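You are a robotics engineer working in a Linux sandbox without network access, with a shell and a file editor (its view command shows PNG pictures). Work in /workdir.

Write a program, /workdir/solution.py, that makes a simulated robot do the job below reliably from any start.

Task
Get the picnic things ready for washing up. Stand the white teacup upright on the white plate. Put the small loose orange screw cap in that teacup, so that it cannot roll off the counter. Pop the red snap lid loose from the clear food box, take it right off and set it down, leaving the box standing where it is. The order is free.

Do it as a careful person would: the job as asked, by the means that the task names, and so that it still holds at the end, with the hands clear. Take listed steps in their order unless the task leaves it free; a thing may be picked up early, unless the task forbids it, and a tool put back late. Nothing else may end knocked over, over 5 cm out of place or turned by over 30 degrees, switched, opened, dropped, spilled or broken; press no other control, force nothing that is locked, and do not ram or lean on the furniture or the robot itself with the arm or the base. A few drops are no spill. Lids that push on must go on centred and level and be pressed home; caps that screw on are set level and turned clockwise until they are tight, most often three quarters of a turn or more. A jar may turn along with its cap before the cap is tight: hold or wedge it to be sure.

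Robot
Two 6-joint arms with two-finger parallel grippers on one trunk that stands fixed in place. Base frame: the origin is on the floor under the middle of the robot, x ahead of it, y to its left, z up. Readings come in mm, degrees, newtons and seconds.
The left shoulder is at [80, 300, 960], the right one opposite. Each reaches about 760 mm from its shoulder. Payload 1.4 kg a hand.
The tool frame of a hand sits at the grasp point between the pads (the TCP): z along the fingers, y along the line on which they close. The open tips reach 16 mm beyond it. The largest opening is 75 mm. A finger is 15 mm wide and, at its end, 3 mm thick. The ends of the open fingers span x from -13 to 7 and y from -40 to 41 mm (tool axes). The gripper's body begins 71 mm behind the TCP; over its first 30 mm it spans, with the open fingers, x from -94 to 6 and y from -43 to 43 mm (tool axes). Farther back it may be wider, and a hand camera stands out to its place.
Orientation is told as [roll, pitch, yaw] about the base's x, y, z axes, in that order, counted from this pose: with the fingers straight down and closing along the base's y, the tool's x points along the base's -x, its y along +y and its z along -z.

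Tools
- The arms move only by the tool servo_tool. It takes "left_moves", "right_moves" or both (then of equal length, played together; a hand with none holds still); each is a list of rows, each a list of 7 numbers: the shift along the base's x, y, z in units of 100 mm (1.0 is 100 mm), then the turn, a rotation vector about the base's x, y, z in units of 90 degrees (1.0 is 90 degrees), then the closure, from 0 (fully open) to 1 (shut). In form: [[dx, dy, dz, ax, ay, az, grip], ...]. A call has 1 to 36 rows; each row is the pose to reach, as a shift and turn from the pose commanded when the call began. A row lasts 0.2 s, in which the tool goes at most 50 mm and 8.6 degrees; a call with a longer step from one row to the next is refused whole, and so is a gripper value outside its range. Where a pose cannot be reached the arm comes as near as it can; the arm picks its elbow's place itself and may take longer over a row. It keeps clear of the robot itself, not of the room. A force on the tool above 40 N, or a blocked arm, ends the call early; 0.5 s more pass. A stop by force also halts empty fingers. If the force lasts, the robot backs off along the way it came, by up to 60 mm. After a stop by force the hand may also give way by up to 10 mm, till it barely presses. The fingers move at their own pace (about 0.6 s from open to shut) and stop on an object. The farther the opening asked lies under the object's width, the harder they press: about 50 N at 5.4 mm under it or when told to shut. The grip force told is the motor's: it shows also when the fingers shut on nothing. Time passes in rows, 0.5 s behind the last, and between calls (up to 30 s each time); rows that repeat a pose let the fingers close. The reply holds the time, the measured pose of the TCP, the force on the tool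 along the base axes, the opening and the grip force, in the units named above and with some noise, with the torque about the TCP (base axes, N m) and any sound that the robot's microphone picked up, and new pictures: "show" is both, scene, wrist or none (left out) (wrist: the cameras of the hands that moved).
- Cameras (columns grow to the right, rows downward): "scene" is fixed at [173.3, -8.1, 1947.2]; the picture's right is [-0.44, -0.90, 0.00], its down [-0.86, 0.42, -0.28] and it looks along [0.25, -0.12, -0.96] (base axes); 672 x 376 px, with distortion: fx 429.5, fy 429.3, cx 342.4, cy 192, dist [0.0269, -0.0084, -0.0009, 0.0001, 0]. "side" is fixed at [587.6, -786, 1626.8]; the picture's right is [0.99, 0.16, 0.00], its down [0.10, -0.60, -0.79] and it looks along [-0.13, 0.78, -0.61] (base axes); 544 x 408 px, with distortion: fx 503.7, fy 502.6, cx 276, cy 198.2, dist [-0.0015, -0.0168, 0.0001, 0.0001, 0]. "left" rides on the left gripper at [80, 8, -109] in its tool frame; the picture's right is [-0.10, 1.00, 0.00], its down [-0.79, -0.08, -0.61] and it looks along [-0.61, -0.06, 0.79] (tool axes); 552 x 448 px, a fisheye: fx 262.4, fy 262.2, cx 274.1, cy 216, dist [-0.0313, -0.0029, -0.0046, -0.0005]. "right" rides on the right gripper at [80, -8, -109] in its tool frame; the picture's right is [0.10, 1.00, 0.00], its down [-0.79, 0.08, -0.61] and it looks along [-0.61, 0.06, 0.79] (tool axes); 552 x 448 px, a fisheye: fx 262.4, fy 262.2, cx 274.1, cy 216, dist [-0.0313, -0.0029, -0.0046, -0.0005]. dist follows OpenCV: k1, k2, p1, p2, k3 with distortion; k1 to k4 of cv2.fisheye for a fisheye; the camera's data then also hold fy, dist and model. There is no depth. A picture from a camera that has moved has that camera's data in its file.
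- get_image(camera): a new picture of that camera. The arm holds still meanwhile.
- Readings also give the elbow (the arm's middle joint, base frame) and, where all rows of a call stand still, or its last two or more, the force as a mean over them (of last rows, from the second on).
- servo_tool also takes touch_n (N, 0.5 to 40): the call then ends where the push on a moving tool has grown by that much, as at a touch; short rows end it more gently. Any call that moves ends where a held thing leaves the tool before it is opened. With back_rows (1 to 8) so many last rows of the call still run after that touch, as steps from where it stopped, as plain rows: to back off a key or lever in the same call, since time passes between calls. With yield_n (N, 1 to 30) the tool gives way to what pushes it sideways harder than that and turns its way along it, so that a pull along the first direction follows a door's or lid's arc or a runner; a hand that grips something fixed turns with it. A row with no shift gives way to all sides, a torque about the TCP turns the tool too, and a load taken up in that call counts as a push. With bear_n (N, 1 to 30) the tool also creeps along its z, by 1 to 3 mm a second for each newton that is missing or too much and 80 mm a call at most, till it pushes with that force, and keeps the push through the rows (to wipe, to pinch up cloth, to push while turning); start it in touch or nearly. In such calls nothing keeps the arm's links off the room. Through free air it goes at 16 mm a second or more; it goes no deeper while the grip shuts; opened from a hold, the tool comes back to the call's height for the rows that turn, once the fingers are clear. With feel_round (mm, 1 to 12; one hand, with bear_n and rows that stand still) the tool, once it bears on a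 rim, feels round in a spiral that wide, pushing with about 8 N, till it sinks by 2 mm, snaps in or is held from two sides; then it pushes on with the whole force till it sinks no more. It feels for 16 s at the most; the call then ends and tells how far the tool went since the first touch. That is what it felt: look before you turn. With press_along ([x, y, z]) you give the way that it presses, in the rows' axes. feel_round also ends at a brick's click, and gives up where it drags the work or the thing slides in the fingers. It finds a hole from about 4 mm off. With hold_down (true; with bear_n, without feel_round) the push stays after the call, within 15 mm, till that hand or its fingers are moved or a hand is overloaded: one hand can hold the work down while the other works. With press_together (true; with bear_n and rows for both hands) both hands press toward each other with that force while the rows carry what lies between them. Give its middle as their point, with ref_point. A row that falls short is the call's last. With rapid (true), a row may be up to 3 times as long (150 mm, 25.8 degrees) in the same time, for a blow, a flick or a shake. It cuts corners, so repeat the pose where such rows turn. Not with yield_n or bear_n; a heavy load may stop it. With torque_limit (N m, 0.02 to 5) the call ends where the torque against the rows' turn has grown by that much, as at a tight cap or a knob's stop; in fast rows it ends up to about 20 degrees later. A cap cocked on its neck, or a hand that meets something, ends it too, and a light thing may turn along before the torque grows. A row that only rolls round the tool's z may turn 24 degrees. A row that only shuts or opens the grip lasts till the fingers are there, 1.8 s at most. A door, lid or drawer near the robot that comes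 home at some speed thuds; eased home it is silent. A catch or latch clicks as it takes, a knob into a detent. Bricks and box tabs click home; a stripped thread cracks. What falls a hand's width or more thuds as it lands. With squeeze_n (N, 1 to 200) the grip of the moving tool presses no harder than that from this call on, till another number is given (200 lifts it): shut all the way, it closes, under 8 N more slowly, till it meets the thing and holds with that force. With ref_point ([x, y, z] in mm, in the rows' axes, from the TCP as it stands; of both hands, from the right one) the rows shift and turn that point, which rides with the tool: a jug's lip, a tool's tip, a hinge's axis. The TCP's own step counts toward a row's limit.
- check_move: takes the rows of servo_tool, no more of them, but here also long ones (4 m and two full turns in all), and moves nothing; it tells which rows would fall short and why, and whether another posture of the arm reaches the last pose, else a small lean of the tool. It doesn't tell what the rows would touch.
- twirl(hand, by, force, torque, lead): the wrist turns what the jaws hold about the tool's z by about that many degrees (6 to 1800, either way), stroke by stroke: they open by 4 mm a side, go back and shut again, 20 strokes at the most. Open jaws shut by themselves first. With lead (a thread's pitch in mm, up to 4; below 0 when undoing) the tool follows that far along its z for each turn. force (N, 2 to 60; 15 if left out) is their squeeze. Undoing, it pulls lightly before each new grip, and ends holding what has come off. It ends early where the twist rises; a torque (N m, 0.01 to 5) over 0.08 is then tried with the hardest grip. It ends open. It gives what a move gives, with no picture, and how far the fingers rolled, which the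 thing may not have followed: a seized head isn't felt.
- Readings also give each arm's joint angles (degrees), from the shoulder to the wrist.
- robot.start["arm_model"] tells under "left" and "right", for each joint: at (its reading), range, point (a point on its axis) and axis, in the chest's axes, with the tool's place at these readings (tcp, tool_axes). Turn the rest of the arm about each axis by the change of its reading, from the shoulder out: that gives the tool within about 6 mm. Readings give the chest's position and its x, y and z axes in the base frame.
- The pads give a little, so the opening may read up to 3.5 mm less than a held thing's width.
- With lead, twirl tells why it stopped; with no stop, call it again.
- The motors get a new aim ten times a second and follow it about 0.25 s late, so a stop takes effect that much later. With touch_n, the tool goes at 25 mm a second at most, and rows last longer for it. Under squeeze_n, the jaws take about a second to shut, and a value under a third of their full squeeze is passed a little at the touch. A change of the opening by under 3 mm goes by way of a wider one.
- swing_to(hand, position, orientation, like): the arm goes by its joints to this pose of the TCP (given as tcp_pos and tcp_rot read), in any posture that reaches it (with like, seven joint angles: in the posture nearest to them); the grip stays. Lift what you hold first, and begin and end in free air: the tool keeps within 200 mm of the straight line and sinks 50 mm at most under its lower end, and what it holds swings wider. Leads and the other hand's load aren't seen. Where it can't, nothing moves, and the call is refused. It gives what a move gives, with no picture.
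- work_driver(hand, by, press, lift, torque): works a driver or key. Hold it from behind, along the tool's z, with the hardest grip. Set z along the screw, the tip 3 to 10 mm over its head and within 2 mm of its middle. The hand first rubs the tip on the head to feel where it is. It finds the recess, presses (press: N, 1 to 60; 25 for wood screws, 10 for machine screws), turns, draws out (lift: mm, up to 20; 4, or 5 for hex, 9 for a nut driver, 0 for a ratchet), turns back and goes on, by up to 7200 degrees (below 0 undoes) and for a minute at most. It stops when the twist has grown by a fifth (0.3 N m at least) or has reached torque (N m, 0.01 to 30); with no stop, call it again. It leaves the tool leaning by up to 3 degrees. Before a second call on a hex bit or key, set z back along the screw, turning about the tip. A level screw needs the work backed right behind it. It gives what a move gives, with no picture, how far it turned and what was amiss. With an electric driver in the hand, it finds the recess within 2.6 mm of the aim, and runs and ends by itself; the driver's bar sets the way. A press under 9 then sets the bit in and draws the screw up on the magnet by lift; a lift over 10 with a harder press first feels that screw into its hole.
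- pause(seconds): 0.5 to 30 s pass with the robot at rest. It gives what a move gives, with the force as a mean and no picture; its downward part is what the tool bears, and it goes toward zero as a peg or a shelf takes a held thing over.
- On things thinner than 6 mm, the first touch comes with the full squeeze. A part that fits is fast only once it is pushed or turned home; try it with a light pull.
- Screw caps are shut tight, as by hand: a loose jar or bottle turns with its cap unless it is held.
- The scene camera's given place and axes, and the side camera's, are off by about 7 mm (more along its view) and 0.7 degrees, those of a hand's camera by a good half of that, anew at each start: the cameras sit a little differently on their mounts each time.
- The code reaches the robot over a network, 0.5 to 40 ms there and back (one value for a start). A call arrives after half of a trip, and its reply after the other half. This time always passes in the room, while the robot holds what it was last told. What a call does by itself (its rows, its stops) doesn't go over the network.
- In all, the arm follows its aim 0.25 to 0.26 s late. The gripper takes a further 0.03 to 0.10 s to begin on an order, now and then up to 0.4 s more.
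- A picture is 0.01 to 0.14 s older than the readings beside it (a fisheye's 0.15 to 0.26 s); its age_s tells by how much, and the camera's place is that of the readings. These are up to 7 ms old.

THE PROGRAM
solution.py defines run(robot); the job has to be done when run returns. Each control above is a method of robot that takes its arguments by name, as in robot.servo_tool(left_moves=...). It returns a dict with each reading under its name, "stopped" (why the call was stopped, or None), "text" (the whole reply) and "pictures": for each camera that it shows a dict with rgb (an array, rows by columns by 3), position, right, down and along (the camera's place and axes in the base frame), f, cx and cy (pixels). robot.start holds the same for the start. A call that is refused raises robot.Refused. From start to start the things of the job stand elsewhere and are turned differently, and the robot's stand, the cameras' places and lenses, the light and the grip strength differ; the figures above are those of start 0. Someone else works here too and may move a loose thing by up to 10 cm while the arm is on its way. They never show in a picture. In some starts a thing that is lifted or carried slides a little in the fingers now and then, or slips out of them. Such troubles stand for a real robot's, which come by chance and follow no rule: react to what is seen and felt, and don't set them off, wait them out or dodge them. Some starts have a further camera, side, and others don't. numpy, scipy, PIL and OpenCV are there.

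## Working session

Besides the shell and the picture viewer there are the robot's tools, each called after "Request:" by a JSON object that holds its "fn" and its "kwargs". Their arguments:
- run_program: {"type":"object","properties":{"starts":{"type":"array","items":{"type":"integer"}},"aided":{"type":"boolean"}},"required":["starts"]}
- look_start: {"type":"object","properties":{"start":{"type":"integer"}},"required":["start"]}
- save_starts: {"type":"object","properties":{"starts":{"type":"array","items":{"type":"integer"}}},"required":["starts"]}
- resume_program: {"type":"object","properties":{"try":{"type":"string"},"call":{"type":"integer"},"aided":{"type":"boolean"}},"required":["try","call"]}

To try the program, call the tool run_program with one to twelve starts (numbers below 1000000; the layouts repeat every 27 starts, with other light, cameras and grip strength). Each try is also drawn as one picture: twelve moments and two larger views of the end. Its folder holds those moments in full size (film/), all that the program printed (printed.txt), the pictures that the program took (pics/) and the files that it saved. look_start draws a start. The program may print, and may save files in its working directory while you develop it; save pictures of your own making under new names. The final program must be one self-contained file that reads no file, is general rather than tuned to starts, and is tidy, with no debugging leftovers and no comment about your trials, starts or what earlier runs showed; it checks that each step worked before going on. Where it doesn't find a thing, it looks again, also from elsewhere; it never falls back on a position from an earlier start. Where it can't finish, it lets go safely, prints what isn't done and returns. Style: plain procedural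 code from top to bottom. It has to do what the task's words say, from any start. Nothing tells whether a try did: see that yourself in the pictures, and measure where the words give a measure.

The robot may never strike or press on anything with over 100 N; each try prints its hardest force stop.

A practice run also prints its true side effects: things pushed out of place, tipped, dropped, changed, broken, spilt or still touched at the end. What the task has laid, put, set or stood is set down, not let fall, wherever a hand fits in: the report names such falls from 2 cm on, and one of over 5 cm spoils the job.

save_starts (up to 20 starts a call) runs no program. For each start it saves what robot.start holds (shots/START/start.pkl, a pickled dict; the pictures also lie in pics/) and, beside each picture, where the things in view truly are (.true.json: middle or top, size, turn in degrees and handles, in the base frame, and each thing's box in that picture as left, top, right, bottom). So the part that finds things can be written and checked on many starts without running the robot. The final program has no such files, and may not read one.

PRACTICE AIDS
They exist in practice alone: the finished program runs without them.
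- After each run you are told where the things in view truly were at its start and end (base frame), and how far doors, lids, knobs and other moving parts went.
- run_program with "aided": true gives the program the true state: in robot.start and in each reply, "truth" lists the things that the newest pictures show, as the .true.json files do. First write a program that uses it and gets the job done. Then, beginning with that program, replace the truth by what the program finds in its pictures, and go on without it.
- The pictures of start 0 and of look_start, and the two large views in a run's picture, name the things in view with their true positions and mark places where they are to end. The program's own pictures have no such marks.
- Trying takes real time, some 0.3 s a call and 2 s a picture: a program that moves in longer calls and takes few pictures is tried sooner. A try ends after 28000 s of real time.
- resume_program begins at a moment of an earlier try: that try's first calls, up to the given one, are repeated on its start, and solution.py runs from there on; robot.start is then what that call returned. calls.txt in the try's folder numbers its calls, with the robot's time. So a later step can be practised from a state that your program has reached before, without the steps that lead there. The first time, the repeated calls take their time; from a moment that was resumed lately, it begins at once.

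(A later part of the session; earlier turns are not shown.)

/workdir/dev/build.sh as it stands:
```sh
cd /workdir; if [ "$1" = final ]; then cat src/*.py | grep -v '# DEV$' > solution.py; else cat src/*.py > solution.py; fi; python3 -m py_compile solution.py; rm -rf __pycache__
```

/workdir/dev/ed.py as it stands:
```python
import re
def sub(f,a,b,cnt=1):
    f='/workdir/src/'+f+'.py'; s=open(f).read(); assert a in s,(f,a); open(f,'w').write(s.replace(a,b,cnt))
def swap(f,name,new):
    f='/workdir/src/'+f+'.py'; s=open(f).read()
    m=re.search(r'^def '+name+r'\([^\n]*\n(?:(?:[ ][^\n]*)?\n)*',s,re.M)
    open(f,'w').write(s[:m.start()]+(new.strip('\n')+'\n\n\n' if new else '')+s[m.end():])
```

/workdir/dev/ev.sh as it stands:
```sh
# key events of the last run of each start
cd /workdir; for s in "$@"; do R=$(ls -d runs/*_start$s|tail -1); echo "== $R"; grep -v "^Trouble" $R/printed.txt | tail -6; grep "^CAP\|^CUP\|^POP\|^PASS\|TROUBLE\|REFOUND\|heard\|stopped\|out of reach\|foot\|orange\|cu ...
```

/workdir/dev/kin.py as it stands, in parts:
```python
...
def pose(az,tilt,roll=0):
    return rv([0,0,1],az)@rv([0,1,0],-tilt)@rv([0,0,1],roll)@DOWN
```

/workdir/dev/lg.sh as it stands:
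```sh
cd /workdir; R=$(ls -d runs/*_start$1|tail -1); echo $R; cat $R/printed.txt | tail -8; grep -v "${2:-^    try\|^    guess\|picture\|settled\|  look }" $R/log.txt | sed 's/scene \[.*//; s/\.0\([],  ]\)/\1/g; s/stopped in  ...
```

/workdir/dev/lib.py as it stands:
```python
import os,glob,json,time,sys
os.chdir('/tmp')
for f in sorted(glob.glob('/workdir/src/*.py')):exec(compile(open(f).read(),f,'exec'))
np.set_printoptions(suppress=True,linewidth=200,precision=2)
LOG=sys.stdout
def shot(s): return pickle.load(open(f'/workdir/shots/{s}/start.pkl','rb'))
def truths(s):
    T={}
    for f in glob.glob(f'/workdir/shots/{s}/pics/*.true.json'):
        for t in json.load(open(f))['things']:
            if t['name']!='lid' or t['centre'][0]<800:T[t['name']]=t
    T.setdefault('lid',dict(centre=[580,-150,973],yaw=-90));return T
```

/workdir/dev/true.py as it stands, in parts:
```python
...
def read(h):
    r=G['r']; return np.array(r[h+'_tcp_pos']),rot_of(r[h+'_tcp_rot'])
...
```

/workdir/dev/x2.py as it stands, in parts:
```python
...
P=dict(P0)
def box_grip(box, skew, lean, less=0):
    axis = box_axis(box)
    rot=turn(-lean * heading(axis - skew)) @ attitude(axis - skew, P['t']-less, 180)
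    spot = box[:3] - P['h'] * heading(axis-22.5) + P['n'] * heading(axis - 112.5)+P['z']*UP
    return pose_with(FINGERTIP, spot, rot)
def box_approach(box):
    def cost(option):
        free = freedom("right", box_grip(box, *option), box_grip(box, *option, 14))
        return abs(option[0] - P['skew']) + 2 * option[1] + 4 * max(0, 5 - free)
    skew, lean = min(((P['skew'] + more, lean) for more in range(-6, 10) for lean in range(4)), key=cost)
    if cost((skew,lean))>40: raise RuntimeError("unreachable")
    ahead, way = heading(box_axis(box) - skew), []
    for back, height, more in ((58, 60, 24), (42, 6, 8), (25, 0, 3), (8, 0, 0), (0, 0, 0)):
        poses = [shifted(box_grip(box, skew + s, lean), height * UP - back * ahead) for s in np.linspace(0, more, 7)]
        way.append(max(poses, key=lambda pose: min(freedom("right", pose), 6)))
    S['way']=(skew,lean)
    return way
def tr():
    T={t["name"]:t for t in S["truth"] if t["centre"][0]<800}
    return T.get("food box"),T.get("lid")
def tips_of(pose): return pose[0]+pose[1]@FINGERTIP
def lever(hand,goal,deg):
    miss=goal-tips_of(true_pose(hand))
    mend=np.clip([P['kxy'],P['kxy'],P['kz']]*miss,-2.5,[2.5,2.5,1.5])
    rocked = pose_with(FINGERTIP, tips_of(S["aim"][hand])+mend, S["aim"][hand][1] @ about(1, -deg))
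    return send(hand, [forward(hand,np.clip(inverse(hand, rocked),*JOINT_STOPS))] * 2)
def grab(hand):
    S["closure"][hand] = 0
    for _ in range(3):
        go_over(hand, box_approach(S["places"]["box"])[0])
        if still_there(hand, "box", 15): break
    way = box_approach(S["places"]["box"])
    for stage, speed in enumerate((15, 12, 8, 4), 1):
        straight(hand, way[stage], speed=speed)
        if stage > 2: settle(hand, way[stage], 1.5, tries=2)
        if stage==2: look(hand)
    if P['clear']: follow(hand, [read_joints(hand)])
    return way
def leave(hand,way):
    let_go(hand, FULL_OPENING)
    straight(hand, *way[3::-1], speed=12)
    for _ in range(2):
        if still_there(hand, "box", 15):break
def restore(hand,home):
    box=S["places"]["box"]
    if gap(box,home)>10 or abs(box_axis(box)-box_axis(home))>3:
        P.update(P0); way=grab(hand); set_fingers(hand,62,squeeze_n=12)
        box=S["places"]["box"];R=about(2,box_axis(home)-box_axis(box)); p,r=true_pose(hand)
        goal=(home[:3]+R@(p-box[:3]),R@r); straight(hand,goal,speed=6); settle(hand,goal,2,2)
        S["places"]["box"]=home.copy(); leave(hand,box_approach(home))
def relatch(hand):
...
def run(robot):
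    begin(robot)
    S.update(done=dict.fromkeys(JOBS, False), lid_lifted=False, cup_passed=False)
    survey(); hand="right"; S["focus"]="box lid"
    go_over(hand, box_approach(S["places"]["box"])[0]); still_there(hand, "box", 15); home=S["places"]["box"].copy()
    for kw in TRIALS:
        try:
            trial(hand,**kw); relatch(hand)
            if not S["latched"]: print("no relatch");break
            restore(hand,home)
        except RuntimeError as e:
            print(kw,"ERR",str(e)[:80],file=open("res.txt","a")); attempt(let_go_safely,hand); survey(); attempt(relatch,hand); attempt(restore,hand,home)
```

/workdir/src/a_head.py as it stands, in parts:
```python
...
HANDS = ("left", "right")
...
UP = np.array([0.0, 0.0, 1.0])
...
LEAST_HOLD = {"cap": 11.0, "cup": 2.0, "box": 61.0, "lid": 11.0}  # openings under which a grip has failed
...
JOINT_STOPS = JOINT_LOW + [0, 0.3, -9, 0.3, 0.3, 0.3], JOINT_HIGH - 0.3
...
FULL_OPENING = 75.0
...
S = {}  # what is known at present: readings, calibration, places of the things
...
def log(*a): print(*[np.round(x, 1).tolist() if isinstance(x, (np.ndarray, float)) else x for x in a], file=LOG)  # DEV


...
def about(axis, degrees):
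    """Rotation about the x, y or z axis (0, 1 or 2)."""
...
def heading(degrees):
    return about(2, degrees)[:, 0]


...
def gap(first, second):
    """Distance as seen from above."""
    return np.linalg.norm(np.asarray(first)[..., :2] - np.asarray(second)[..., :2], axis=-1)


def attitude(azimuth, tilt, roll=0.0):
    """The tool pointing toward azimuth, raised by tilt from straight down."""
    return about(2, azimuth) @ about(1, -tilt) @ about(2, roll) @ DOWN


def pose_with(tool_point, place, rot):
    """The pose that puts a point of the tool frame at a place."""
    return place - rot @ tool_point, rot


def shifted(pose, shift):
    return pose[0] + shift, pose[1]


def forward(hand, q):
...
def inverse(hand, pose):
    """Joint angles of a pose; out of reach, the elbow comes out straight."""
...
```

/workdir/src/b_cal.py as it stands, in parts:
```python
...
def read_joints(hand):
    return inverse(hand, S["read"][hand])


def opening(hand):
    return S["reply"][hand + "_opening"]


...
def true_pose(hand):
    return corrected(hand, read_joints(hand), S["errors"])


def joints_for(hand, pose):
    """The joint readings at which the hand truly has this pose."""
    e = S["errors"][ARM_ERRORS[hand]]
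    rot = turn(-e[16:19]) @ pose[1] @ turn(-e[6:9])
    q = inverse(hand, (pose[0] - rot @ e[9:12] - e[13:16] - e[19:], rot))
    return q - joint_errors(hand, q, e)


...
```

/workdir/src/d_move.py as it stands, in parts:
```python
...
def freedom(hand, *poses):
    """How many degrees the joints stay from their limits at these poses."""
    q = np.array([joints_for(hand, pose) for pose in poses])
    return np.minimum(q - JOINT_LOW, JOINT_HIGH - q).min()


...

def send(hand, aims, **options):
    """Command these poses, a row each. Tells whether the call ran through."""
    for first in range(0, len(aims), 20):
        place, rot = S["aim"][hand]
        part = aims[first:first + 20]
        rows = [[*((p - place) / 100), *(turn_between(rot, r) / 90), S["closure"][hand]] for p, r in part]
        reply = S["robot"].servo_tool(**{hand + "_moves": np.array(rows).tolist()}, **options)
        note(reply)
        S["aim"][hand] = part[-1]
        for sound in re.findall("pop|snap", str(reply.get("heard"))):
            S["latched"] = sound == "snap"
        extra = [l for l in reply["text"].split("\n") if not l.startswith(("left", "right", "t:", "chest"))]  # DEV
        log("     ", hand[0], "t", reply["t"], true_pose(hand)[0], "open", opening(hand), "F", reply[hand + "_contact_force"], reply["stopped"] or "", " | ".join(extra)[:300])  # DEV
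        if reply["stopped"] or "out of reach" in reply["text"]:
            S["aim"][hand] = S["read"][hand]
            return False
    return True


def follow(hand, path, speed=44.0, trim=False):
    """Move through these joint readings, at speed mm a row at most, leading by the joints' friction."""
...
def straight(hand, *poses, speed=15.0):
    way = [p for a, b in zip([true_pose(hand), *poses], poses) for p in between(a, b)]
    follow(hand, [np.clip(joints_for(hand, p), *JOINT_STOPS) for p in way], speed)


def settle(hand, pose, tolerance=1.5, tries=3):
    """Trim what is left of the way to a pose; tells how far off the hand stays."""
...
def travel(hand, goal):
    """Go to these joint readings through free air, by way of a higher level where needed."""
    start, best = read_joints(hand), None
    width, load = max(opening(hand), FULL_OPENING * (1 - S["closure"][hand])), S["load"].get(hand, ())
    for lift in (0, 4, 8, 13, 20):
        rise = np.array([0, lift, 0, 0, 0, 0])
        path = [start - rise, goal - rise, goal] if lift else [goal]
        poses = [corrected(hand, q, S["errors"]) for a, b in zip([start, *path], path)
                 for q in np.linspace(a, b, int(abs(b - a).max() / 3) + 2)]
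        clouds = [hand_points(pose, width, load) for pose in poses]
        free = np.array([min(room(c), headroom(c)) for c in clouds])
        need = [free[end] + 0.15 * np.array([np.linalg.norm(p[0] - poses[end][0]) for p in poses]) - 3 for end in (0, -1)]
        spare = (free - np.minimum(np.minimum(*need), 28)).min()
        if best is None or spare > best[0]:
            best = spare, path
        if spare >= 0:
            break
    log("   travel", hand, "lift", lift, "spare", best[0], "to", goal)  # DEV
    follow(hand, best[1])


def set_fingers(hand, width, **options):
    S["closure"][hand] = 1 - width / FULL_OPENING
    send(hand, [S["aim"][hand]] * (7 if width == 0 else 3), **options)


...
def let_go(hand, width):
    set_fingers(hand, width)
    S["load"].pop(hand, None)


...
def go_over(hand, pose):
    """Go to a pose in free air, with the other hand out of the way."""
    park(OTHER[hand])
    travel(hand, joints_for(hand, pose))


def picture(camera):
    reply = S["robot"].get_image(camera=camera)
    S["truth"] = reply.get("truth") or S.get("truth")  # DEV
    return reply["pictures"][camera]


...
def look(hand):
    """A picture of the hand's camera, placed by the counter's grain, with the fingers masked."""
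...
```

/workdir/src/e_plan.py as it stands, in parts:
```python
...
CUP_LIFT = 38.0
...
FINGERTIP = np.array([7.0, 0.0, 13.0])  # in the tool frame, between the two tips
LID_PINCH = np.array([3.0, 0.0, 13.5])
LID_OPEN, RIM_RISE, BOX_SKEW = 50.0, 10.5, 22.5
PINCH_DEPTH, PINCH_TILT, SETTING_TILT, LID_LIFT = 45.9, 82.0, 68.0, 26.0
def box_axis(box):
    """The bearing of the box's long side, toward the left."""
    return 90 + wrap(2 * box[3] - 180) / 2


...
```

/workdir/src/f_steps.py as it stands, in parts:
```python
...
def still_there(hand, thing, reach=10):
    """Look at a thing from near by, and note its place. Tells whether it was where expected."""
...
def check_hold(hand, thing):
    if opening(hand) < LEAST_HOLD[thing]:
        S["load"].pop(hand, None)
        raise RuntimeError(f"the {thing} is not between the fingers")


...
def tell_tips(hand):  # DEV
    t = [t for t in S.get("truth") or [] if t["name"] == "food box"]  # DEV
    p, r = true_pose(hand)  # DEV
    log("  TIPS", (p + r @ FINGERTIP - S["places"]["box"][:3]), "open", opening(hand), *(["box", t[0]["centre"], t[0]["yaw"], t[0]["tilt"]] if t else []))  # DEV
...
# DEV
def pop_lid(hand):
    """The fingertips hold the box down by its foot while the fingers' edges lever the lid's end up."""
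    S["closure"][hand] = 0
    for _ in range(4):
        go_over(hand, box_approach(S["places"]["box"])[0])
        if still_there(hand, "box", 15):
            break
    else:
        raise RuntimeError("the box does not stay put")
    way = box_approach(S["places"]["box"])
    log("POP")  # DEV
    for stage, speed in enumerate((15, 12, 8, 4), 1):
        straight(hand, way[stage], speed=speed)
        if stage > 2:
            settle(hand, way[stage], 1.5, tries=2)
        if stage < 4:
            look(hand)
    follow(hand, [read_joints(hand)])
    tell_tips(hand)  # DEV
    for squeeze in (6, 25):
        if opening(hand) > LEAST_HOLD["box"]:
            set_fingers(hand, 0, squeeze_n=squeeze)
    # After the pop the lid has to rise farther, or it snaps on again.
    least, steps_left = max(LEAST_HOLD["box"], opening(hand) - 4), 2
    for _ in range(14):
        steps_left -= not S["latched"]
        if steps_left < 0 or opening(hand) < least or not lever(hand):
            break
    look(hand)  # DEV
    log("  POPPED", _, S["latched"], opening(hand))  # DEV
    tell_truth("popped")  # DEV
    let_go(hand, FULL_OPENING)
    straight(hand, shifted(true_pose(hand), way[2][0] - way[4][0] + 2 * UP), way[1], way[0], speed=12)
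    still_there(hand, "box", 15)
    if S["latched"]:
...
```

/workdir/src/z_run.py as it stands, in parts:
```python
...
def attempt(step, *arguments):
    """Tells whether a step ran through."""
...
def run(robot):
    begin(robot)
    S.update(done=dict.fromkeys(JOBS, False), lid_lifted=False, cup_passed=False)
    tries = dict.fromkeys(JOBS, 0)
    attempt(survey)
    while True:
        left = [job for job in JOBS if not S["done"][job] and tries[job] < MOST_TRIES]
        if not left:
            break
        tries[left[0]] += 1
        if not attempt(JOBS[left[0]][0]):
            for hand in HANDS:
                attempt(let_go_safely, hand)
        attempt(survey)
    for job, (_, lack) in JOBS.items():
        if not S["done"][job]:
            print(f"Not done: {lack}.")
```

```bash
cd /workdir; python3 - <<'E'
exec(open('dev/ed.py').read())
sub('d_move','''    follow(hand, best[1])
''','''    follow(hand, best[1])
    # After falling short, the robot may count the rows from another pose than the one on record.
    if np.linalg.norm(forward(hand, np.clip(goal, *JOINT_STOPS))[0] - S["read"][hand][0]) > 14:
        log("   RESYNC", hand, read_joints(hand) - goal)  # DEV
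        S["aim"][hand] = S["read"][hand]
        follow(hand, [goal])
''')
sub('d_move','''        for sound in re.findall("pop|snap", str(reply.get("heard"))):
            S["latched"] = sound == "snap"
''','''        listen(reply)
''')
sub('d_move','''def send(hand''','''def listen(reply):
    """The lid pops as it comes loose and snaps as it goes on."""
    for sound in re.findall("pop|snap", str(reply.get("heard"))):
        S["latched"] = sound == "snap"


def send(hand''')
sub('d_move','''    reply = S["robot"].get_image(camera=camera)
''','''    reply = S["robot"].get_image(camera=camera)
    listen(reply)
''')
sub('d_move','''if not l.startswith(("left", "right", "t:", "chest"))]''','''if not l.startswith(("left_", "right_", "t:", "chest", "left joints", "right joints"))]''')
swap('e_plan','box_grip','''
def box_grip(box, skew, tilt=BOX_TILT):
    """A slanting grip round the box's right end, the fingers' edges under the lid's rim."""
    axis = box_axis(box)
    spot = box[:3] - 51.5 * heading(axis) - 7.2 * heading(axis - 90) + 26 * UP
    return pose_with(FINGERTIP, spot, attitude(axis - skew, tilt, 180))
''')
swap('e_plan','box_approach','''
def box_approach(box):
    """The poses that lead to that grip, turned as far as the arm's reach asks for."""
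    def free(skew):
        return freedom("right", box_grip(box, skew), box_grip(box, skew, BOX_TILT - 14))
    skew = min(BOX_SKEW + np.arange(-8, 13), key=lambda skew: abs(skew - BOX_SKEW) + 4 * max(0, 5 - free(skew)))
    if free(skew) < -2:
        raise RuntimeError("the box is out of reach")
    ahead, way = heading(box_axis(box) - skew), []
    for back, height, more in ((58, 60, 24), (42, 6, 10), (25, 0, 4), (8, 0, 0), (0, 0, 0)):
        poses = [shifted(box_grip(box, skew + s), height * UP - back * ahead) for s in np.linspace(0, more, 9)]
        way.append(max(poses, key=lambda pose: min(freedom("right", pose), 6)))
    log("  way", skew, free(skew))  # DEV
    return way
''')
sub('e_plan','LID_OPEN, RIM_RISE, BOX_SKEW = 50.0, 10.5, 22.5','BOX_SKEW, BOX_TILT = 22.5, 43.0\nLID_OPEN, RIM_RISE = 50.0, 10.5')
swap('f_steps','lever','''
def tips_of(pose):
    return pose[0] + pose[1] @ FINGERTIP


def lever(hand, pivot):
    """Rock the hand a step upright about its fingertips, steering these toward the pivot."""
    mend = np.clip([0.3, 0.3, 0.6] * (pivot - tips_of(true_pose(hand))), -2.5, [2.5, 2.5, 1.5])
    tips = tips_of(S["aim"][hand]) + mend
    tips[2] = max(tips[2], tips_of(S["read"][hand])[2] - 12)
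    rocked = pose_with(FINGERTIP, tips, S["aim"][hand][1] @ about(1, -2))
    return send(hand, [forward(hand, np.clip(inverse(hand, rocked), *JOINT_STOPS))] * 2)


def lever_lid(hand):
    """The fingertips hold the box by its wall while the fingers' edges lever the lid's end up."""
    set_fingers(hand, LEAST_HOLD["box"] - 3, squeeze_n=6)
    check_hold(hand, "box")
    # The box tapers away from the fingers; with no more than this left to close they cannot shoot it out.
    narrowest = opening(hand) - 6
    set_fingers(hand, narrowest, squeeze_n=25)
    # The box's end is let rise a little. After the pop the lid has to go higher, or it snaps on again.
    start, steps_left = tips_of(true_pose(hand)), 2
    tell_tips(hand)  # DEV
    for _ in range(13):
        steps_left -= not S["latched"]
        if steps_left < 0 or opening(hand) < narrowest + 1 or not lever(hand, start + (2.5 if S["latched"] else 5) * UP):
            break
    log("  POPPED", _, S["latched"], opening(hand), tips_of(true_pose(hand)) - start)  # DEV
''')
swap('f_steps','pop_lid','''
def pop_lid(hand):
    S["closure"][hand] = 0
    for _ in range(4):
        go_over(hand, box_approach(S["places"]["box"])[0])
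        if still_there(hand, "box", 15):
            break
    else:
        raise RuntimeError("the box does not stay put")
    way = box_approach(S["places"]["box"])
    log("POP")  # DEV
    try:
        for stage, speed in enumerate((15, 12, 8, 4), 1):
            straight(hand, way[stage], speed=speed)
            if stage > 2:
                settle(hand, way[stage], 1.5, tries=2)
            if stage == 2:
                look(hand)
        follow(hand, [read_joints(hand)])
        lever_lid(hand)
    finally:
        let_go(hand, FULL_OPENING)
        straight(hand, *way[stage - 1::-1], speed=12)
    still_there(hand, "box", 15)
    if S["latched"]:
        raise RuntimeError("the lid is still on fast")
''')
swap('z_run','let_go_safely','''
def put_back(hand):
    """Set what the hand holds down where it was taken."""
    if hand in S["load"] and opening(hand) > LEAST_HOLD["cup"]:
        taken = S["taken"][hand]
        if gap(taken[0], true_pose(hand)[0]) > 10:
            travel(hand, joints_for(hand, shifted(taken, CUP_LIFT * UP)))
        straight(hand, shifted(taken, -2 * UP), speed=7)


def loosen(hand):
    if S["closure"][hand] == 1 or S["reply"][hand + "_finger_force"] > 2:
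        let_go(hand, min(FULL_OPENING, opening(hand) + 20))
''')
sub('z_run','''                attempt(let_go_safely, hand)''','''                for step in (put_back, loosen, back_off):
                    attempt(step, hand)''')
E
sh dev/build.sh; cat > /tmp/t1.py <<'E'
exec(open('/workdir/dev/lib.py').read())
S.update(errors=np.zeros(50),slack={h:np.zeros(6) for h in HANDS},places={})
for y in (-50,-100,-150,-250,-350,-380,-420):
  for x in (500,580,630):
    try: w=box_approach(np.array([x,y,914,90.])); print(x,y,[round(freedom('right',p)) for p in w])
    except RuntimeError as e: print(x,y,e)
E
python3 /tmp/t1.py | paste - - | head -30
```

```text
  way 14.5 0.4	500 -50 [11, 8, 5, 2, 0]
  way 14.5 1.8	580 -50 [11, 8, 5, 3, 2]
630 -50 the box is out of reach	  way 16.5 5.7
500 -100 [18, 15, 12, 8, 7]	  way 17.5 5.1
580 -100 [14, 12, 9, 6, 5]	  way 21.5 -0.9
630 -100 [8, 5, 3, 1, 0]	  way 22.5 6.5
500 -150 [20, 16, 13, 9, 8]	  way 22.5 5.8
580 -150 [16, 13, 10, 7, 6]	  way 23.5 2.5
630 -150 [12, 10, 8, 5, 4]	  way 22.5 22.7
500 -250 [8, 22, 26, 28, 27]	  way 22.5 12.6
580 -250 [10, 14, 18, 20, 21]	  way 31.5 5.3
630 -250 [9, 13, 11, 8, 7]	  way 22.5 9.0
500 -350 [9, 8, 7, 8, 9]	  way 31.5 6.2
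580 -350 [10, 7, 11, 14, 15]	630 -350 the box is out of reach
  way 24.5 4.9	500 -380 [10, 8, 7, 3, 5]
  way 34.5 2.5	580 -380 [9, 7, 9, 11, 12]
630 -380 the box is out of reach	  way 31.5 6.4
500 -420 [8, 8, 6, 5, 6]	580 -420 the box is out of reach
630 -420 the box is out of reach	
```

Request:
{"fn": "run_program", "kwargs": {"starts": [16,6,9,13,22,25], "aided": true}}

```text
start 16: the program ran to its end; ended at 149 s after 91 calls; force stops 0; side effects: none; picture: runs/046_start16/film.png
truly, at the start (base frame, mm): teacup middle [464.0, 68.0, 945.0], turned -178.0 degrees; side plate middle [620.0, -110.0, 924.0], turned -90.0 degrees; orange bottle cap middle [467.0, -342.0, 922.0], turned 17.0 degrees; food box middle [580.0, -350.0, 944.0], turned -90.0 degrees; blue snack bag middle [482.0, 506.0, 940.0], turned 166.0 degrees; lid middle [580.0, -350.0, 973.0], turned -90.0 degrees; towel drawer middle [629.0, 299.0, 783.0], slid to -0.0 (shut 0.0, open 450.0)
truly, at the end (base frame, mm): teacup middle [610.0, -104.0, 951.0], turned 145.0 degrees; side plate middle [620.0, -110.0, 924.0], turned -90.0 degrees; orange bottle cap middle [628.0, -108.0, 935.0], turned 43.0 degrees; food box middle [584.0, -347.0, 944.0], turned -93.0 degrees; blue snack bag middle [482.0, 506.0, 940.0], turned 166.0 degrees; lid middle [471.0, -349.0, 927.0], turned -92.0 degrees
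truly, parts that move: towel drawer slides from 0 (shut) to 450 (open) mm: -0 at the start, -0 to -0 on the way, -0 at the end; kitchen scale tare button slides from 0 (shut) to 2 (open) mm: -0 at the start, -0 to -0 on the way, -0 at the end; kettle switch turns from 0 (shut) to 14 (open) degrees: 0 at the start, 0 to 0 on the way, 0 at the end; kettle lid turns from 0 (shut) to 82 (open) degrees: -0 at the start, -0 to -0 on the way, -0 at the end; toaster cancel button slides from 0 (shut) to 2 (open) mm: -0 at the start, -0 to -0 on the way, -0 at the end; toaster browning dial turns from 0 (shut) to 250 (open) degrees: 100 at the start, 100 to 100 on the way, 100 at the end

start 6: the program ran to its end; ended at 182 s after 108 calls; force stops 0; side effects: none; picture: runs/046_start6/film.png
truly, at the start (base frame, mm): teacup middle [476.0, 152.0, 945.0], turned 160.0 degrees; side plate middle [639.0, -99.0, 924.0], turned 179.0 degrees; orange bottle cap middle [497.0, -252.0, 922.0], turned -13.0 degrees; food box middle [580.0, -300.0, 944.0], turned -90.0 degrees; blue snack bag middle [482.0, 556.0, 940.0], turned 166.0 degrees; lid middle [580.0, -300.0, 973.0], turned -90.0 degrees; towel drawer middle [629.0, 349.0, 783.0], slid to -0.0 (shut 0.0, open 450.0)
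truly, at the end (base frame, mm): teacup middle [632.0, -90.0, 951.0], turned 126.0 degrees; side plate middle [639.0, -99.0, 924.0], turned 179.0 degrees; orange bottle cap middle [634.0, -99.0, 935.0], turned 6.0 degrees; food box middle [583.0, -292.0, 944.0], turned -91.0 degrees; blue snack bag middle [482.0, 556.0, 940.0], turned 166.0 degrees; lid middle [468.0, -322.0, 927.0], turned -88.0 degrees
truly, parts that move: towel drawer slides from 0 (shut) to 450 (open) mm: -0 at the start, -0 to -0 on the way, -0 at the end; kitchen scale tare button slides from 0 (shut) to 2 (open) mm: -0 at the start, -0 to -0 on the way, -0 at the end; kettle switch turns from 0 (shut) to 14 (open) degrees: 0 at the start, 0 to 0 on the way, 0 at the end; kettle lid turns from 0 (shut) to 82 (open) degrees: -0 at the start, -0 to -0 on the way, -0 at the end; toaster browning dial turns from 0 (shut) to 250 (open) degrees: 100 at the start, 100 to 100 on the way, 100 at the end; toaster cancel button slides from 0 (shut) to 2 (open) mm: -0 at the start, -0 to -0 on the way, -0 at the end

start 9: the program ran to its end; ended at 191 s after 111 calls; force stops 0; side effects: none; picture: runs/046_start9/film.png
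truly, at the start (base frame, mm): teacup middle [517.0, 234.0, 945.0], turned 60.0 degrees; side plate middle [620.0, -10.0, 924.0], turned -90.0 degrees; orange bottle cap middle [491.0, -219.0, 922.0], turned -141.0 degrees; food box middle [580.0, -250.0, 944.0], turned -90.0 degrees; blue snack bag middle [482.0, 606.0, 940.0], turned 166.0 degrees; lid middle [580.0, -250.0, 973.0], turned -90.0 degrees; towel drawer middle [629.0, 399.0, 783.0], slid to -0.0 (shut 0.0, open 450.0)
truly, at the end (base frame, mm): teacup middle [625.0, -5.0, 951.0], turned 32.0 degrees; side plate middle [620.0, -10.0, 924.0], turned -90.0 degrees; orange bottle cap middle [617.0, -12.0, 935.0], turned -113.0 degrees; food box middle [580.0, -244.0, 944.0], turned -87.0 degrees; blue snack bag middle [482.0, 606.0, 940.0], turned 166.0 degrees; lid middle [465.0, -256.0, 927.0], turned -86.0 degrees
truly, parts that move: towel drawer slides from 0 (shut) to 450 (open) mm: -0 at the start, -0 to -0 on the way, -0 at the end; kitchen scale tare button slides from 0 (shut) to 2 (open) mm: -0 at the start, -0 to -0 on the way, -0 at the end; kettle switch turns from 0 (shut) to 14 (open) degrees: 0 at the start, 0 to 0 on the way, 0 at the end; kettle lid turns from 0 (shut) to 82 (open) degrees: -0 at the start, -0 to -0 on the way, -0 at the end; toaster cancel button slides from 0 (shut) to 2 (open) mm: -0 at the start, -0 to -0 on the way, -0 at the end; toaster browning dial turns from 0 (shut) to 250 (open) degrees: 100 at the start, 100 to 100 on the way, 100 at the end
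Trouble: the cap is no longer where it was.

start 13: the program ran to its end; ended at 173 s after 107 calls; force stops 0; side effects: none; picture: runs/046_start13/film.png
truly, at the start (base frame, mm): teacup middle [511.0, 342.0, 945.0], turned 141.0 degrees; side plate middle [620.0, 90.0, 924.0], turned -90.0 degrees; orange bottle cap middle [447.0, -127.0, 922.0], turned -9.0 degrees; food box middle [580.0, -150.0, 944.0], turned -90.0 degrees; blue snack bag middle [482.0, 706.0, 940.0], turned 166.0 degrees
truly, at the end (base frame, mm): teacup middle [617.0, 99.0, 951.0], turned 90.0 degrees; side plate middle [620.0, 90.0, 924.0], turned -90.0 degrees; orange bottle cap middle [614.0, 88.0, 935.0], turned -9.0 degrees; food box middle [581.0, -143.0, 944.0], turned -89.0 degrees; blue snack bag middle [482.0, 706.0, 940.0], turned 166.0 degrees; lid middle [466.0, -163.0, 927.0], turned -88.0 degrees
truly, parts that move: kettle switch turns from 0 (shut) to 14 (open) degrees: 0 at the start, 0 to 0 on the way, 0 at the end; kitchen scale tare button slides from 0 (shut) to 2 (open) mm: -0 at the start, -0 to -0 on the way, -0 at the end; kettle lid turns from 0 (shut) to 82 (open) degrees: -0 at the start, -0 to -0 on the way, -0 at the end; towel drawer slides from 0 (shut) to 450 (open) mm: -0 at the start, -0 to -0 on the way, -0 at the end; toaster browning dial turns from 0 (shut) to 250 (open) degrees: 100 at the start, 100 to 100 on the way, 100 at the end; toaster cancel button slides from 0 (shut) to 2 (open) mm: -0 at the start, -0 to -0 on the way, -0 at the end

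start 22: the program ran to its end; ended at 164 s after 96 calls; force stops 0; side effects: none; picture: runs/046_start22/film.png
truly, at the start (base frame, mm): teacup middle [579.0, 277.0, 945.0], turned -97.0 degrees; side plate middle [527.0, 58.0, 924.0], turned 164.0 degrees; orange bottle cap middle [573.0, -132.0, 922.0], turned -1.0 degrees; food box middle [580.0, -250.0, 944.0], turned -90.0 degrees; blue snack bag middle [482.0, 606.0, 940.0], turned 166.0 degrees; lid middle [580.0, -250.0, 973.0], turned -90.0 degrees; towel drawer middle [629.0, 399.0, 783.0], slid to -0.0 (shut 0.0, open 450.0)
truly, at the end (base frame, mm): teacup middle [426.0, 106.0, 951.0], turned -143.0 degrees; side plate middle [442.0, 112.0, 924.0], turned 164.0 degrees; orange bottle cap middle [439.0, 108.0, 935.0], turned 41.0 degrees; food box middle [578.0, -247.0, 944.0], turned -89.0 degrees; blue snack bag middle [482.0, 606.0, 940.0], turned 166.0 degrees; lid middle [470.0, -308.0, 927.0], turned -87.0 degrees
truly, parts that move: towel drawer slides from 0 (shut) to 450 (open) mm: -0 at the start, -0 to -0 on the way, -0 at the end; kettle switch turns from 0 (shut) to 14 (open) degrees: 0 at the start, 0 to 0 on the way, 0 at the end; kitchen scale tare button slides from 0 (shut) to 2 (open) mm: -0 at the start, -0 to -0 on the way, -0 at the end; kettle lid turns from 0 (shut) to 82 (open) degrees: -0 at the start, -0 to -0 on the way, -0 at the end; toaster cancel button slides from 0 (shut) to 2 (open) mm: -0 at the start, -0 to -0 on the way, -0 at the end; toaster browning dial turns from 0 (shut) to 250 (open) degrees: 100 at the start, 100 to 100 on the way, 100 at the end

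start 25: the program ran to its end; ended at 253 s after 147 calls; force stops 0; side effects: food box was pushed out of place; picture: runs/046_start25/film.png
truly, at the start (base frame, mm): teacup middle [505.0, 270.0, 945.0], turned 148.0 degrees; side plate middle [522.0, 0.0, 924.0], turned -74.0 degrees; orange bottle cap middle [504.0, -176.0, 922.0], turned -68.0 degrees; food box middle [580.0, -250.0, 944.0], turned -90.0 degrees; blue snack bag middle [482.0, 606.0, 940.0], turned 166.0 degrees; lid middle [580.0, -250.0, 973.0], turned -90.0 degrees; towel drawer middle [629.0, 399.0, 783.0], slid to -0.0 (shut 0.0, open 450.0)
truly, at the end (base frame, mm): teacup middle [521.0, 8.0, 951.0], turned 102.0 degrees; side plate middle [522.0, 0.0, 924.0], turned -74.0 degrees; orange bottle cap middle [527.0, 0.0, 935.0], turned -83.0 degrees; food box middle [667.0, -271.0, 944.0], turned -94.0 degrees; blue snack bag middle [482.0, 606.0, 940.0], turned 166.0 degrees
truly, parts that move: towel drawer slides from 0 (shut) to 450 (open) mm: -0 at the start, -0 to -0 on the way, -0 at the end; kitchen scale tare button slides from 0 (shut) to 2 (open) mm: -0 at the start, -0 to -0 on the way, -0 at the end; kettle switch turns from 0 (shut) to 14 (open) degrees: 0 at the start, 0 to 0 on the way, 0 at the end; kettle lid turns from 0 (shut) to 82 (open) degrees: -0 at the start, -0 to -0 on the way, -0 at the end; toaster cancel button slides from 0 (shut) to 2 (open) mm: -0 at the start, -0 to -0 on the way, -0 at the end; toaster browning dial turns from 0 (shut) to 250 (open) degrees: 100 at the start, 100 to 100 on the way, 100 at the end
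Trouble: the lid is no longer where it was.
Trouble: the lid is no longer where it was.
Trouble: the lid is no longer where it was.
Trouble: the lid is no longer where it was.
Trouble: the lid is no longer where it was.
Not done: the lid is not off the box and set down.
```

```bash
cd /workdir; sed -i 's/\\|foot/\\|POPPED\\|RESYNC\\|foot/' dev/ev.sh; sh dev/ev.sh 16 6 9 13 22 25
```

```text
== runs/046_start16
orange 0.0;CAP right {'left': 8, 'right': 10} {'left': None, 'right': 15};REFOUND cap [407.9, -397.6, 914, 0];orange 60.8;orange 510.8;CUP 42.3 right 41.7 41 -1;cup on plate 17.346127 [-2, 0, 9];orange 542.2;POP;r t 100 [557, -417.5, 954.1] open 66.7  heard: pop;POPPED 5 False 65.9 [-0.9, -0.5, 3.4];foot 4 0 lift [-0.7, 0.1, 21.8] 15.8;r t 138.7 [407.4, -352.9, 959.3] open 25.7  right hand out of reach, approached as far as the arm can: row 1 (row 1: the arm can't take that;RESYNC right [-0.3, -1.5, 5.5, -3.8, -0.4, 0.3];cup on plate 17.011374 [-2, 0, 9];orange 540.0;
== runs/046_start6
orange 0.0;CAP left {'left': 8, 'right': 24} {'left': None, 'right': 27};PASS;orange 254.2;orange 623.2;CUP 51.9 right 35.9 50 -1;r t 96.3 [650.7, -138.2, 974.6] open 32.8  right hand out of reach, approached as far as the arm can: row 1 (row 1: the arm can't take that ;RESYNC right [0.5, 1.3, -4.8, 3.5, -0.5, -0.3];cup on plate 14.699833 [-2, -2, 9];orange 578.2;POP;r t 132.7 [574.2, -359.9, 950.1] open 65.8  heard: pop;POPPED 8 False 64.3 [0.5, 0.6, 4.6];foot 6 -2 lift [-1.3, -1.1, 25.6] 16.1;cup on plate 15.540512 [-2, 0, 9];orange 576.0;
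== runs/046_start9
orange 0.0;CAP left {'left': 8, 'right': inf} {'left': None, 'right': 27};PASS;REFOUND cap None;TROUBLE the cap is no longer where it was;orange 0.0;CAP left {'left': 8, 'right': inf} {'left': None, 'right': 28};PASS;orange 378.0;orange 614.2;CUP 54.3 left -9.4 53 -1;cup on plate 17.109362 [-6, -2, 9];orange 585.0;POP;r t 141.8 [570.5, -308.9, 951.7] open 68.2  heard: pop;POPPED 6 False 67.3 [0.1, 1.7, 6.9];foot 5 -2 lift [0.2, 0.1, 27.2] 15.9;cup on plate 17.510084 [-6, -2, 9];orange 582.8;
== runs/046_start13
orange 0.0;CAP left {'left': 8, 'right': inf} {'left': 39, 'right': 15};orange 225.0;orange 681.8;CUP 48 left 3.9 44 -1;cup on plate 16.581806 [-6, -2, 9];orange 612.0;POP;r t 104.2 [571.4, -210.3, 952.7] open 66.1  heard: pop;POPPED 9 False 63.5 [0.9, 1.2, 6.9];foot 5 -1 lift [-0.3, 0.1, 26.5] 15.8;cup on plate 16.467985 [-6, -2, 9];orange 618.8;
== runs/046_start22
orange 0.0;CAP left {'left': 8, 'right': inf} {'left': None, 'right': 76};PASS;orange 227.2;orange 587.2;CUP 29.3 left 18.6 26 1;cup on plate 20.493277 [-8, 2, 9];orange 560.2;POP;r t 116.7 [560.7, -319, 948.3] open 69.2  heard: pop;POPPED 4 False 69 [0.8, 1.1, 7.6];foot 6 -1 lift [-2, 0.7, 23.8] 16.0;cup on plate 20.529036 [-8, 2, 9];orange 562.5;
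== runs/046_start25
Not done: the lid is not off the box and set down.
orange 0.0;CAP left {'left': 8, 'right': inf} {'left': None, 'right': 36};PASS;orange 299.2;orange 567.0;CUP 34.7 left -4.6 32 -1;cup on plate 21.562815 [0, -4, 9];orange 303.8;POP;r t 122.7 [566.2, -310.8, 953.3] open 68.6  heard: pop;POPPED 6 False 68.3 [1.3, 1.6, 9];foot -12 17 lift [0.4, -3.2, 22.9] 16.1;TROUBLE the lid is no longer where it was;cup on plate 21.651796 [0, -4, 9];orange 303.8;REFOUND box [735.5, -279.2, 914, 84.4];TROUBLE the lid is no longer where it was;cup on plate 21.761091 [0, -4, 9];orange 306.0;REFOUND box [733.4, -277.5, 914, 89.3];TROUBLE the lid is no longer where it was;cup on plate 21.69005 [0, -4, 9];orange 308.2;REFOUND box [738.6, -279, 914, 84.4];TROUBLE the lid is no longer where it was;cup on plate 21.871574 [0, -4, 9];orange 301.5;REFOUND box [734.9, -277.5, 914, 89.7];TROUBLE the lid is no longer where it was;cup on plate 21.783455 [0, -4, 9];orange 306.0;
```

```bash
cd /workdir; sh dev/lg.sh 25 "^    try\|^    guess\|settled\|  look " 190 | sed -n '/POPPED/,$p' | head -75; grep -h -B4 -A4 "out of reach" runs/046_start16/log.txt runs/046_start6/log.txt | grep -v "  look \|picture" | cut -c1-330
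```

```text
  POPPED 6 False 68.3 [1.3, 1.6, 9]
      r t 126.5 [566.5, -310.7, 957.6] open 75.2 F [-0.8, 0.4, 0]  
      r t 130.6 [543.4, -366.2, 1001.1] open 75.2 F [-0.2, 0.8, -2.5]  
    picture 19 right
  check box [580.8, -241.9, 965, 91.8] off [2.3, 7.9, 0, 1.6] share 71
  TRUE check box [580, -243, 944] -91 0 lid [580, -243, 978] -91 4
   travel right lift 8 spare 3 to [0.4, -10.6, 140.2, -20.1, 91, -89.5]
      r t 135.8 [481.2, -248.3, 1026] open 49.3 F [-1.8, -1.7, -1.2]  
      r t 136.7 [482.1, -248.5, 1021.8] open 49.3 F [-1.9, -1.4, 0.7]  
    picture 20 right
  check box [591.7, -239.5, 965, 94.7] off [10.9, 2.4, 0, 2.8] share 77
  TRUE check box [580, -243, 944] -91 0 lid [580, -243, 978] -91 4
      r t 138.9 [514.2, -248.3, 987.7] open 49.3 F [-0.1, 0.8, 2.2]  
    picture 21 right
  rim [617.2, -237, 964.6, 105.2] 77.8 miss [-43, 20.6, 3.2]
      r t 141.9 [556.1, -255.9, 987.2] open 49.3 F [-2.4, 0.9, 0.6]  
    picture 22 right
  rim [632.8, -231.2, 966.4, 113.6] 81.9 miss [-20.7, 11.2, -0.1]
      r t 145 [575.4, -253.3, 987.5] open 49.4 F [-5.1, 2.1, 0.9]  
      r t 145.9 [576.5, -253.4, 987.8] open 49.7 F [-5.1, 1.9, 1.6]  
      r t 146.8 [581.1, -257.8, 987.4] open 49.7 F [-5.3, 0.5, 1.3]  
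      r t 147.7 [580.8, -258, 987.3] open 49.7 F [-0.1, 0.8, 2.2]  
    picture 23 right
  rim [661.4, -254, 967.9, 110.1] 86.1 miss [-17.2, 28.1, -1.3]
      r t 151.6 [603.2, -270, 993] open 49.7 F [-6.9, 2, 1]  
      r t 152.7 [606.1, -274.7, 990.9] open 49.7 F [-2.7, 1.2, 3]  
      r t 153.6 [606.8, -279, 986.4] open 49.7 F [-2.5, 0.8, 2.6]  
      r t 154.7 [607.1, -278.8, 986.9] open 49.7 F [-3.8, 1, -1.9]  
    picture 24 right
  rim [686.3, -273.1, 967.6, 106.1] 86.1 miss [-18.8, 19.4, -2]
      r t 159.3 [609, -281.2, 987.6] open 16.7 F [-2.8, 0.6, -0.9]  
      r t 161.3 [609.2, -281.1, 988] open 16.2 F [-1.3, 0.5, -0.9]  
      r t 163.4 [608.3, -283.5, 996.4] open 16.1 F [0.6, 1.3, -3.7]  
      r t 164.5 [607.3, -281.5, 1009.6] open 16.1 F [0.6, -0.2, -3]  
    picture 25 right
  foot -12 17 lift [0.4, -3.2, 22.9] 16.1
  TRUE lifted box [651, -275, 957] -97 27 lid [663, -273, 1001] -93 8
      r t 168.1 [607.4, -279.5, 995.1] open 16.1 F [-0.5, 0.1, 1.1]  
      r t 169.4 [607.7, -278.9, 1003.3] open 49.8 F [-1, 0.2, 1.7]  
      r t 171 [608.6, -285.5, 1003] open 49.8 F [-4.3, 2.3, 3.4]  
    picture 26 right
  rim [714.9, -262.3, 967.2, 106.8] 78.3 miss [-47.4, 12.8, 16.3]
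      r t 174.8 [653.6, -287.6, 1012.1] open 49.9 F [-8.4, -0.5, 3.3]  
    picture 27 right
TROUBLE the lid is no longer where it was
      r t 178.2 [656.1, -287.7, 1073.9] open 50.4 F [-0.3, 0.1, -2.4]  
   travel right lift 0 spare 2.9 to [-42, 2, 91, 82, 90, 0]
      r t 182.8 [250.5, -468.8, 1026.7] open 50.4 F [2.6, -1.6, 0.2]  
      r t 183.7 [249.1, -468.7, 1028.9] open 50.4 F [1.3, -1.1, 0.5]  
    picture 28 scene
  survey plate [522, -0.3, 914, 0]
  cup on plate 21.651796 [0, -4, 9]
  survey cup [522, -4.3, 923, 0]
  survey cap [525.4, -0.8, 923, 0]
  survey box [731.2, -277.8, 914, 90]
  orange 303.8
  TRUE survey cup [523.6, -4.2, 951] 102 0 plate [522, 0, 924] -74 0 cap [527, 0, 935] -83 180 box [664, -272, 944] -94 0
STATE {'cap': True, 'cup': np.True_, 'lid': False}
  found box [731.2, -277.8, 914, 90]
   travel right lift 0 spare 15.6 to [-3.2, 21, 105.7, -16.7, 92.3, -89]
      r t 189.1 [632.2, -283.5, 1025.8] open 50.4 F [0.9, -1.6, 3]  
      r t 189.8 [632.1, -283.2, 1025.9] open 50.4 F [-0.2, -0.2, 2.2]  
    picture 29 right
  check box [695.2, -276.6, 965, 86.2] off [-36.1, 1.2, 0, -3.8] share 42
  TRUE check box [664, -272, 944] -94 0 lid [733, -279, 964] -95 30
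    picture 30 scene
  REFOUND box [735.5, -279.2, 914, 84.4]
      r t 191.9 [660, -274.7, 1012.4] open 49.5 F [-2.8, -1, 5.5]  
    picture 31 right
TROUBLE the lid is no longer where it was
      r t 195.1 [660.8, -274.4, 1073.8] open 50 F [-0.2, -0.4, -2.6]  
   travel right lift 0 spare 5.1 to [-42, 2, 91, 82, 90, 0]
      r t 199.6 [270.8, -474.8, 1017.3] open 50 F [1.1, 1.1, -1.8]  
      r t 200.9 [247.5, -468.8, 1026.3] open 50 F [0.8, 0.2, -2.3]  
    picture 32 scene
      r t 137.2 [406.1, -352.5, 956.9] open 15.8 F [-0.3, -0.6, 4.0]  
  TRUE down box [584.0, -347.0, 944.0] -93.0 0 lid [476.0, -349.0, 939.0] -92.0 17
      r t 138.7 [407.4, -352.9, 959.3] open 25.7 F [-0.6, 1.1, -0.6]  right hand out of reach, approached as far as the arm can: row 1 (row 1: the arm can't take that pose from this posture; short by 0.0 mm and 3.0 degrees)
      r t 142.5 [375.3, -350.4, 978.4] open 25.7 F [1.2, 0.8, -3.3]  
   travel right lift 4 spare 3.0 to [-42.0, 2.0, 91.0, 82.0, 90.0, 0.0]
      r t 147.0 [232.5, -460.9, 1012.8] open 25.7 F [-2.5, 4.0, -3.4]  
      r t 147.9 [233.2, -461.4, 1010.7] open 25.7 F [0.0, 1.0, -0.3]  
--
      r t 94.2 [650.8, -138.7, 974.2] open 5.5 F [7.8, 3.0, 1.2]  
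  TRUE down cup [638.5, -100.0, 952.0] 127.0 2 plate [639.0, -99.0, 924.0] 179.0 0 cap [633.0, -99.0, 936.0] 7.0 2 box [580.0, -300.0, 944.0] -90.0 0 lid [580.0, -300.0, 973.0] -90.0 0
      r t 96.3 [650.7, -138.2, 974.6] open 32.8 F [0.3, 0.4, 0.1]  right hand out of reach, approached as far as the arm can: row 1 (row 1: the arm can't take that pose from this posture; short by 0.0 mm and 3.0 degrees)
      r t 98.0 [653.8, -139.1, 1031.4] open 32.8 F [-12.7, -2.2, -5.0]  
  TRUE set cup [639.3, -100.1, 951.0] 126.0 0 plate [639.0, -99.0, 924.0] 179.0 0 cap [634.0, -99.0, 935.0] 6.0 0 box [580.0, -300.0, 944.0] -90.0 0 lid [580.0, -300.0, 973.0] -90.0 0
```

```bash
cd /workdir; cat dev/view.py; python3 dev/view.py "046*_start25:19,20,21,22" 2 1.0
```

```text
# view.py start(or run prefix) numbers cols scale
exec(open('/workdir/dev/lib.py').read())
def rundir(a): return sorted(glob.glob(f'/workdir/runs/*_start{a}'))[-1] if '_' not in a else glob.glob(f'/workdir/runs/{a}')[0]
def load(run,n): return pickle.load(open(glob.glob(f'{run}/v{int(n):03d}_*.pkl')[0],'rb'))
def draw(d,sc=1,marks=True):
    c=d['cam'];im=cv2.resize(c['rgb'][:,:,::-1],None,fx=sc,fy=sc,interpolation=cv2.INTER_CUBIC)
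    for th,p in d['places'].items() if marks else ():
        if th=='box':th,p='lid',p+[0,0,LID_SEAT,0]
        if (p[:3]-c['position'])@axes(c)[2]<5:continue
        for u in project(c,outline(c,at_place(shape_of(th),p))[0]):cv2.circle(im,tuple(((u+.5)*sc).astype(int)),1,(0,255,0),-1)
    if 'fingers' in c:
        if marks:cv2.drawContours(im,cv2.findContours(cv2.resize(c['fingers'],None,fx=sc,fy=sc),0,1)[0],-1,(255,128,0),1)
        im=im[::-1,::-1].copy()
    else:
        u,v=(project(c,np.array([560,0,930.]))*sc).astype(int);im=np.pad(im,((600,600),(600,600),(0,0)));H,W=int(448*sc),int(552*sc)
        im=cv2.resize(im[600+v-H//3:600+v+H//3,600+u-W//3:600+u+W//3],(W,H),interpolation=cv2.INTER_CUBIC)
    return im
def sheet(ims,cols):
    while len(ims)%cols:ims.append(ims[0]*0)
    ims=[cv2.resize(i,ims[0].shape[1::-1]) for i in ims]
    cv2.imwrite('/workdir/dev/a.png',np.vstack([np.hstack(ims[i:i+cols]) for i in range(0,len(ims),cols)]))
if __name__=='__main__':
    ims=[]
    for spec in sys.argv[1].split('+'):
        a,ns=spec.split(':')
        for n in ns.split(','):
            im=draw(load(rundir(a),n),float(sys.argv[3]) if len(sys.argv)>3 else 1,len(sys.argv)<5);cv2.putText(im,f'{a}:{n}',(3,14),0,.5,(0,255,255),1);ims.append(im)
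    sheet(ims,int(sys.argv[2]))
```

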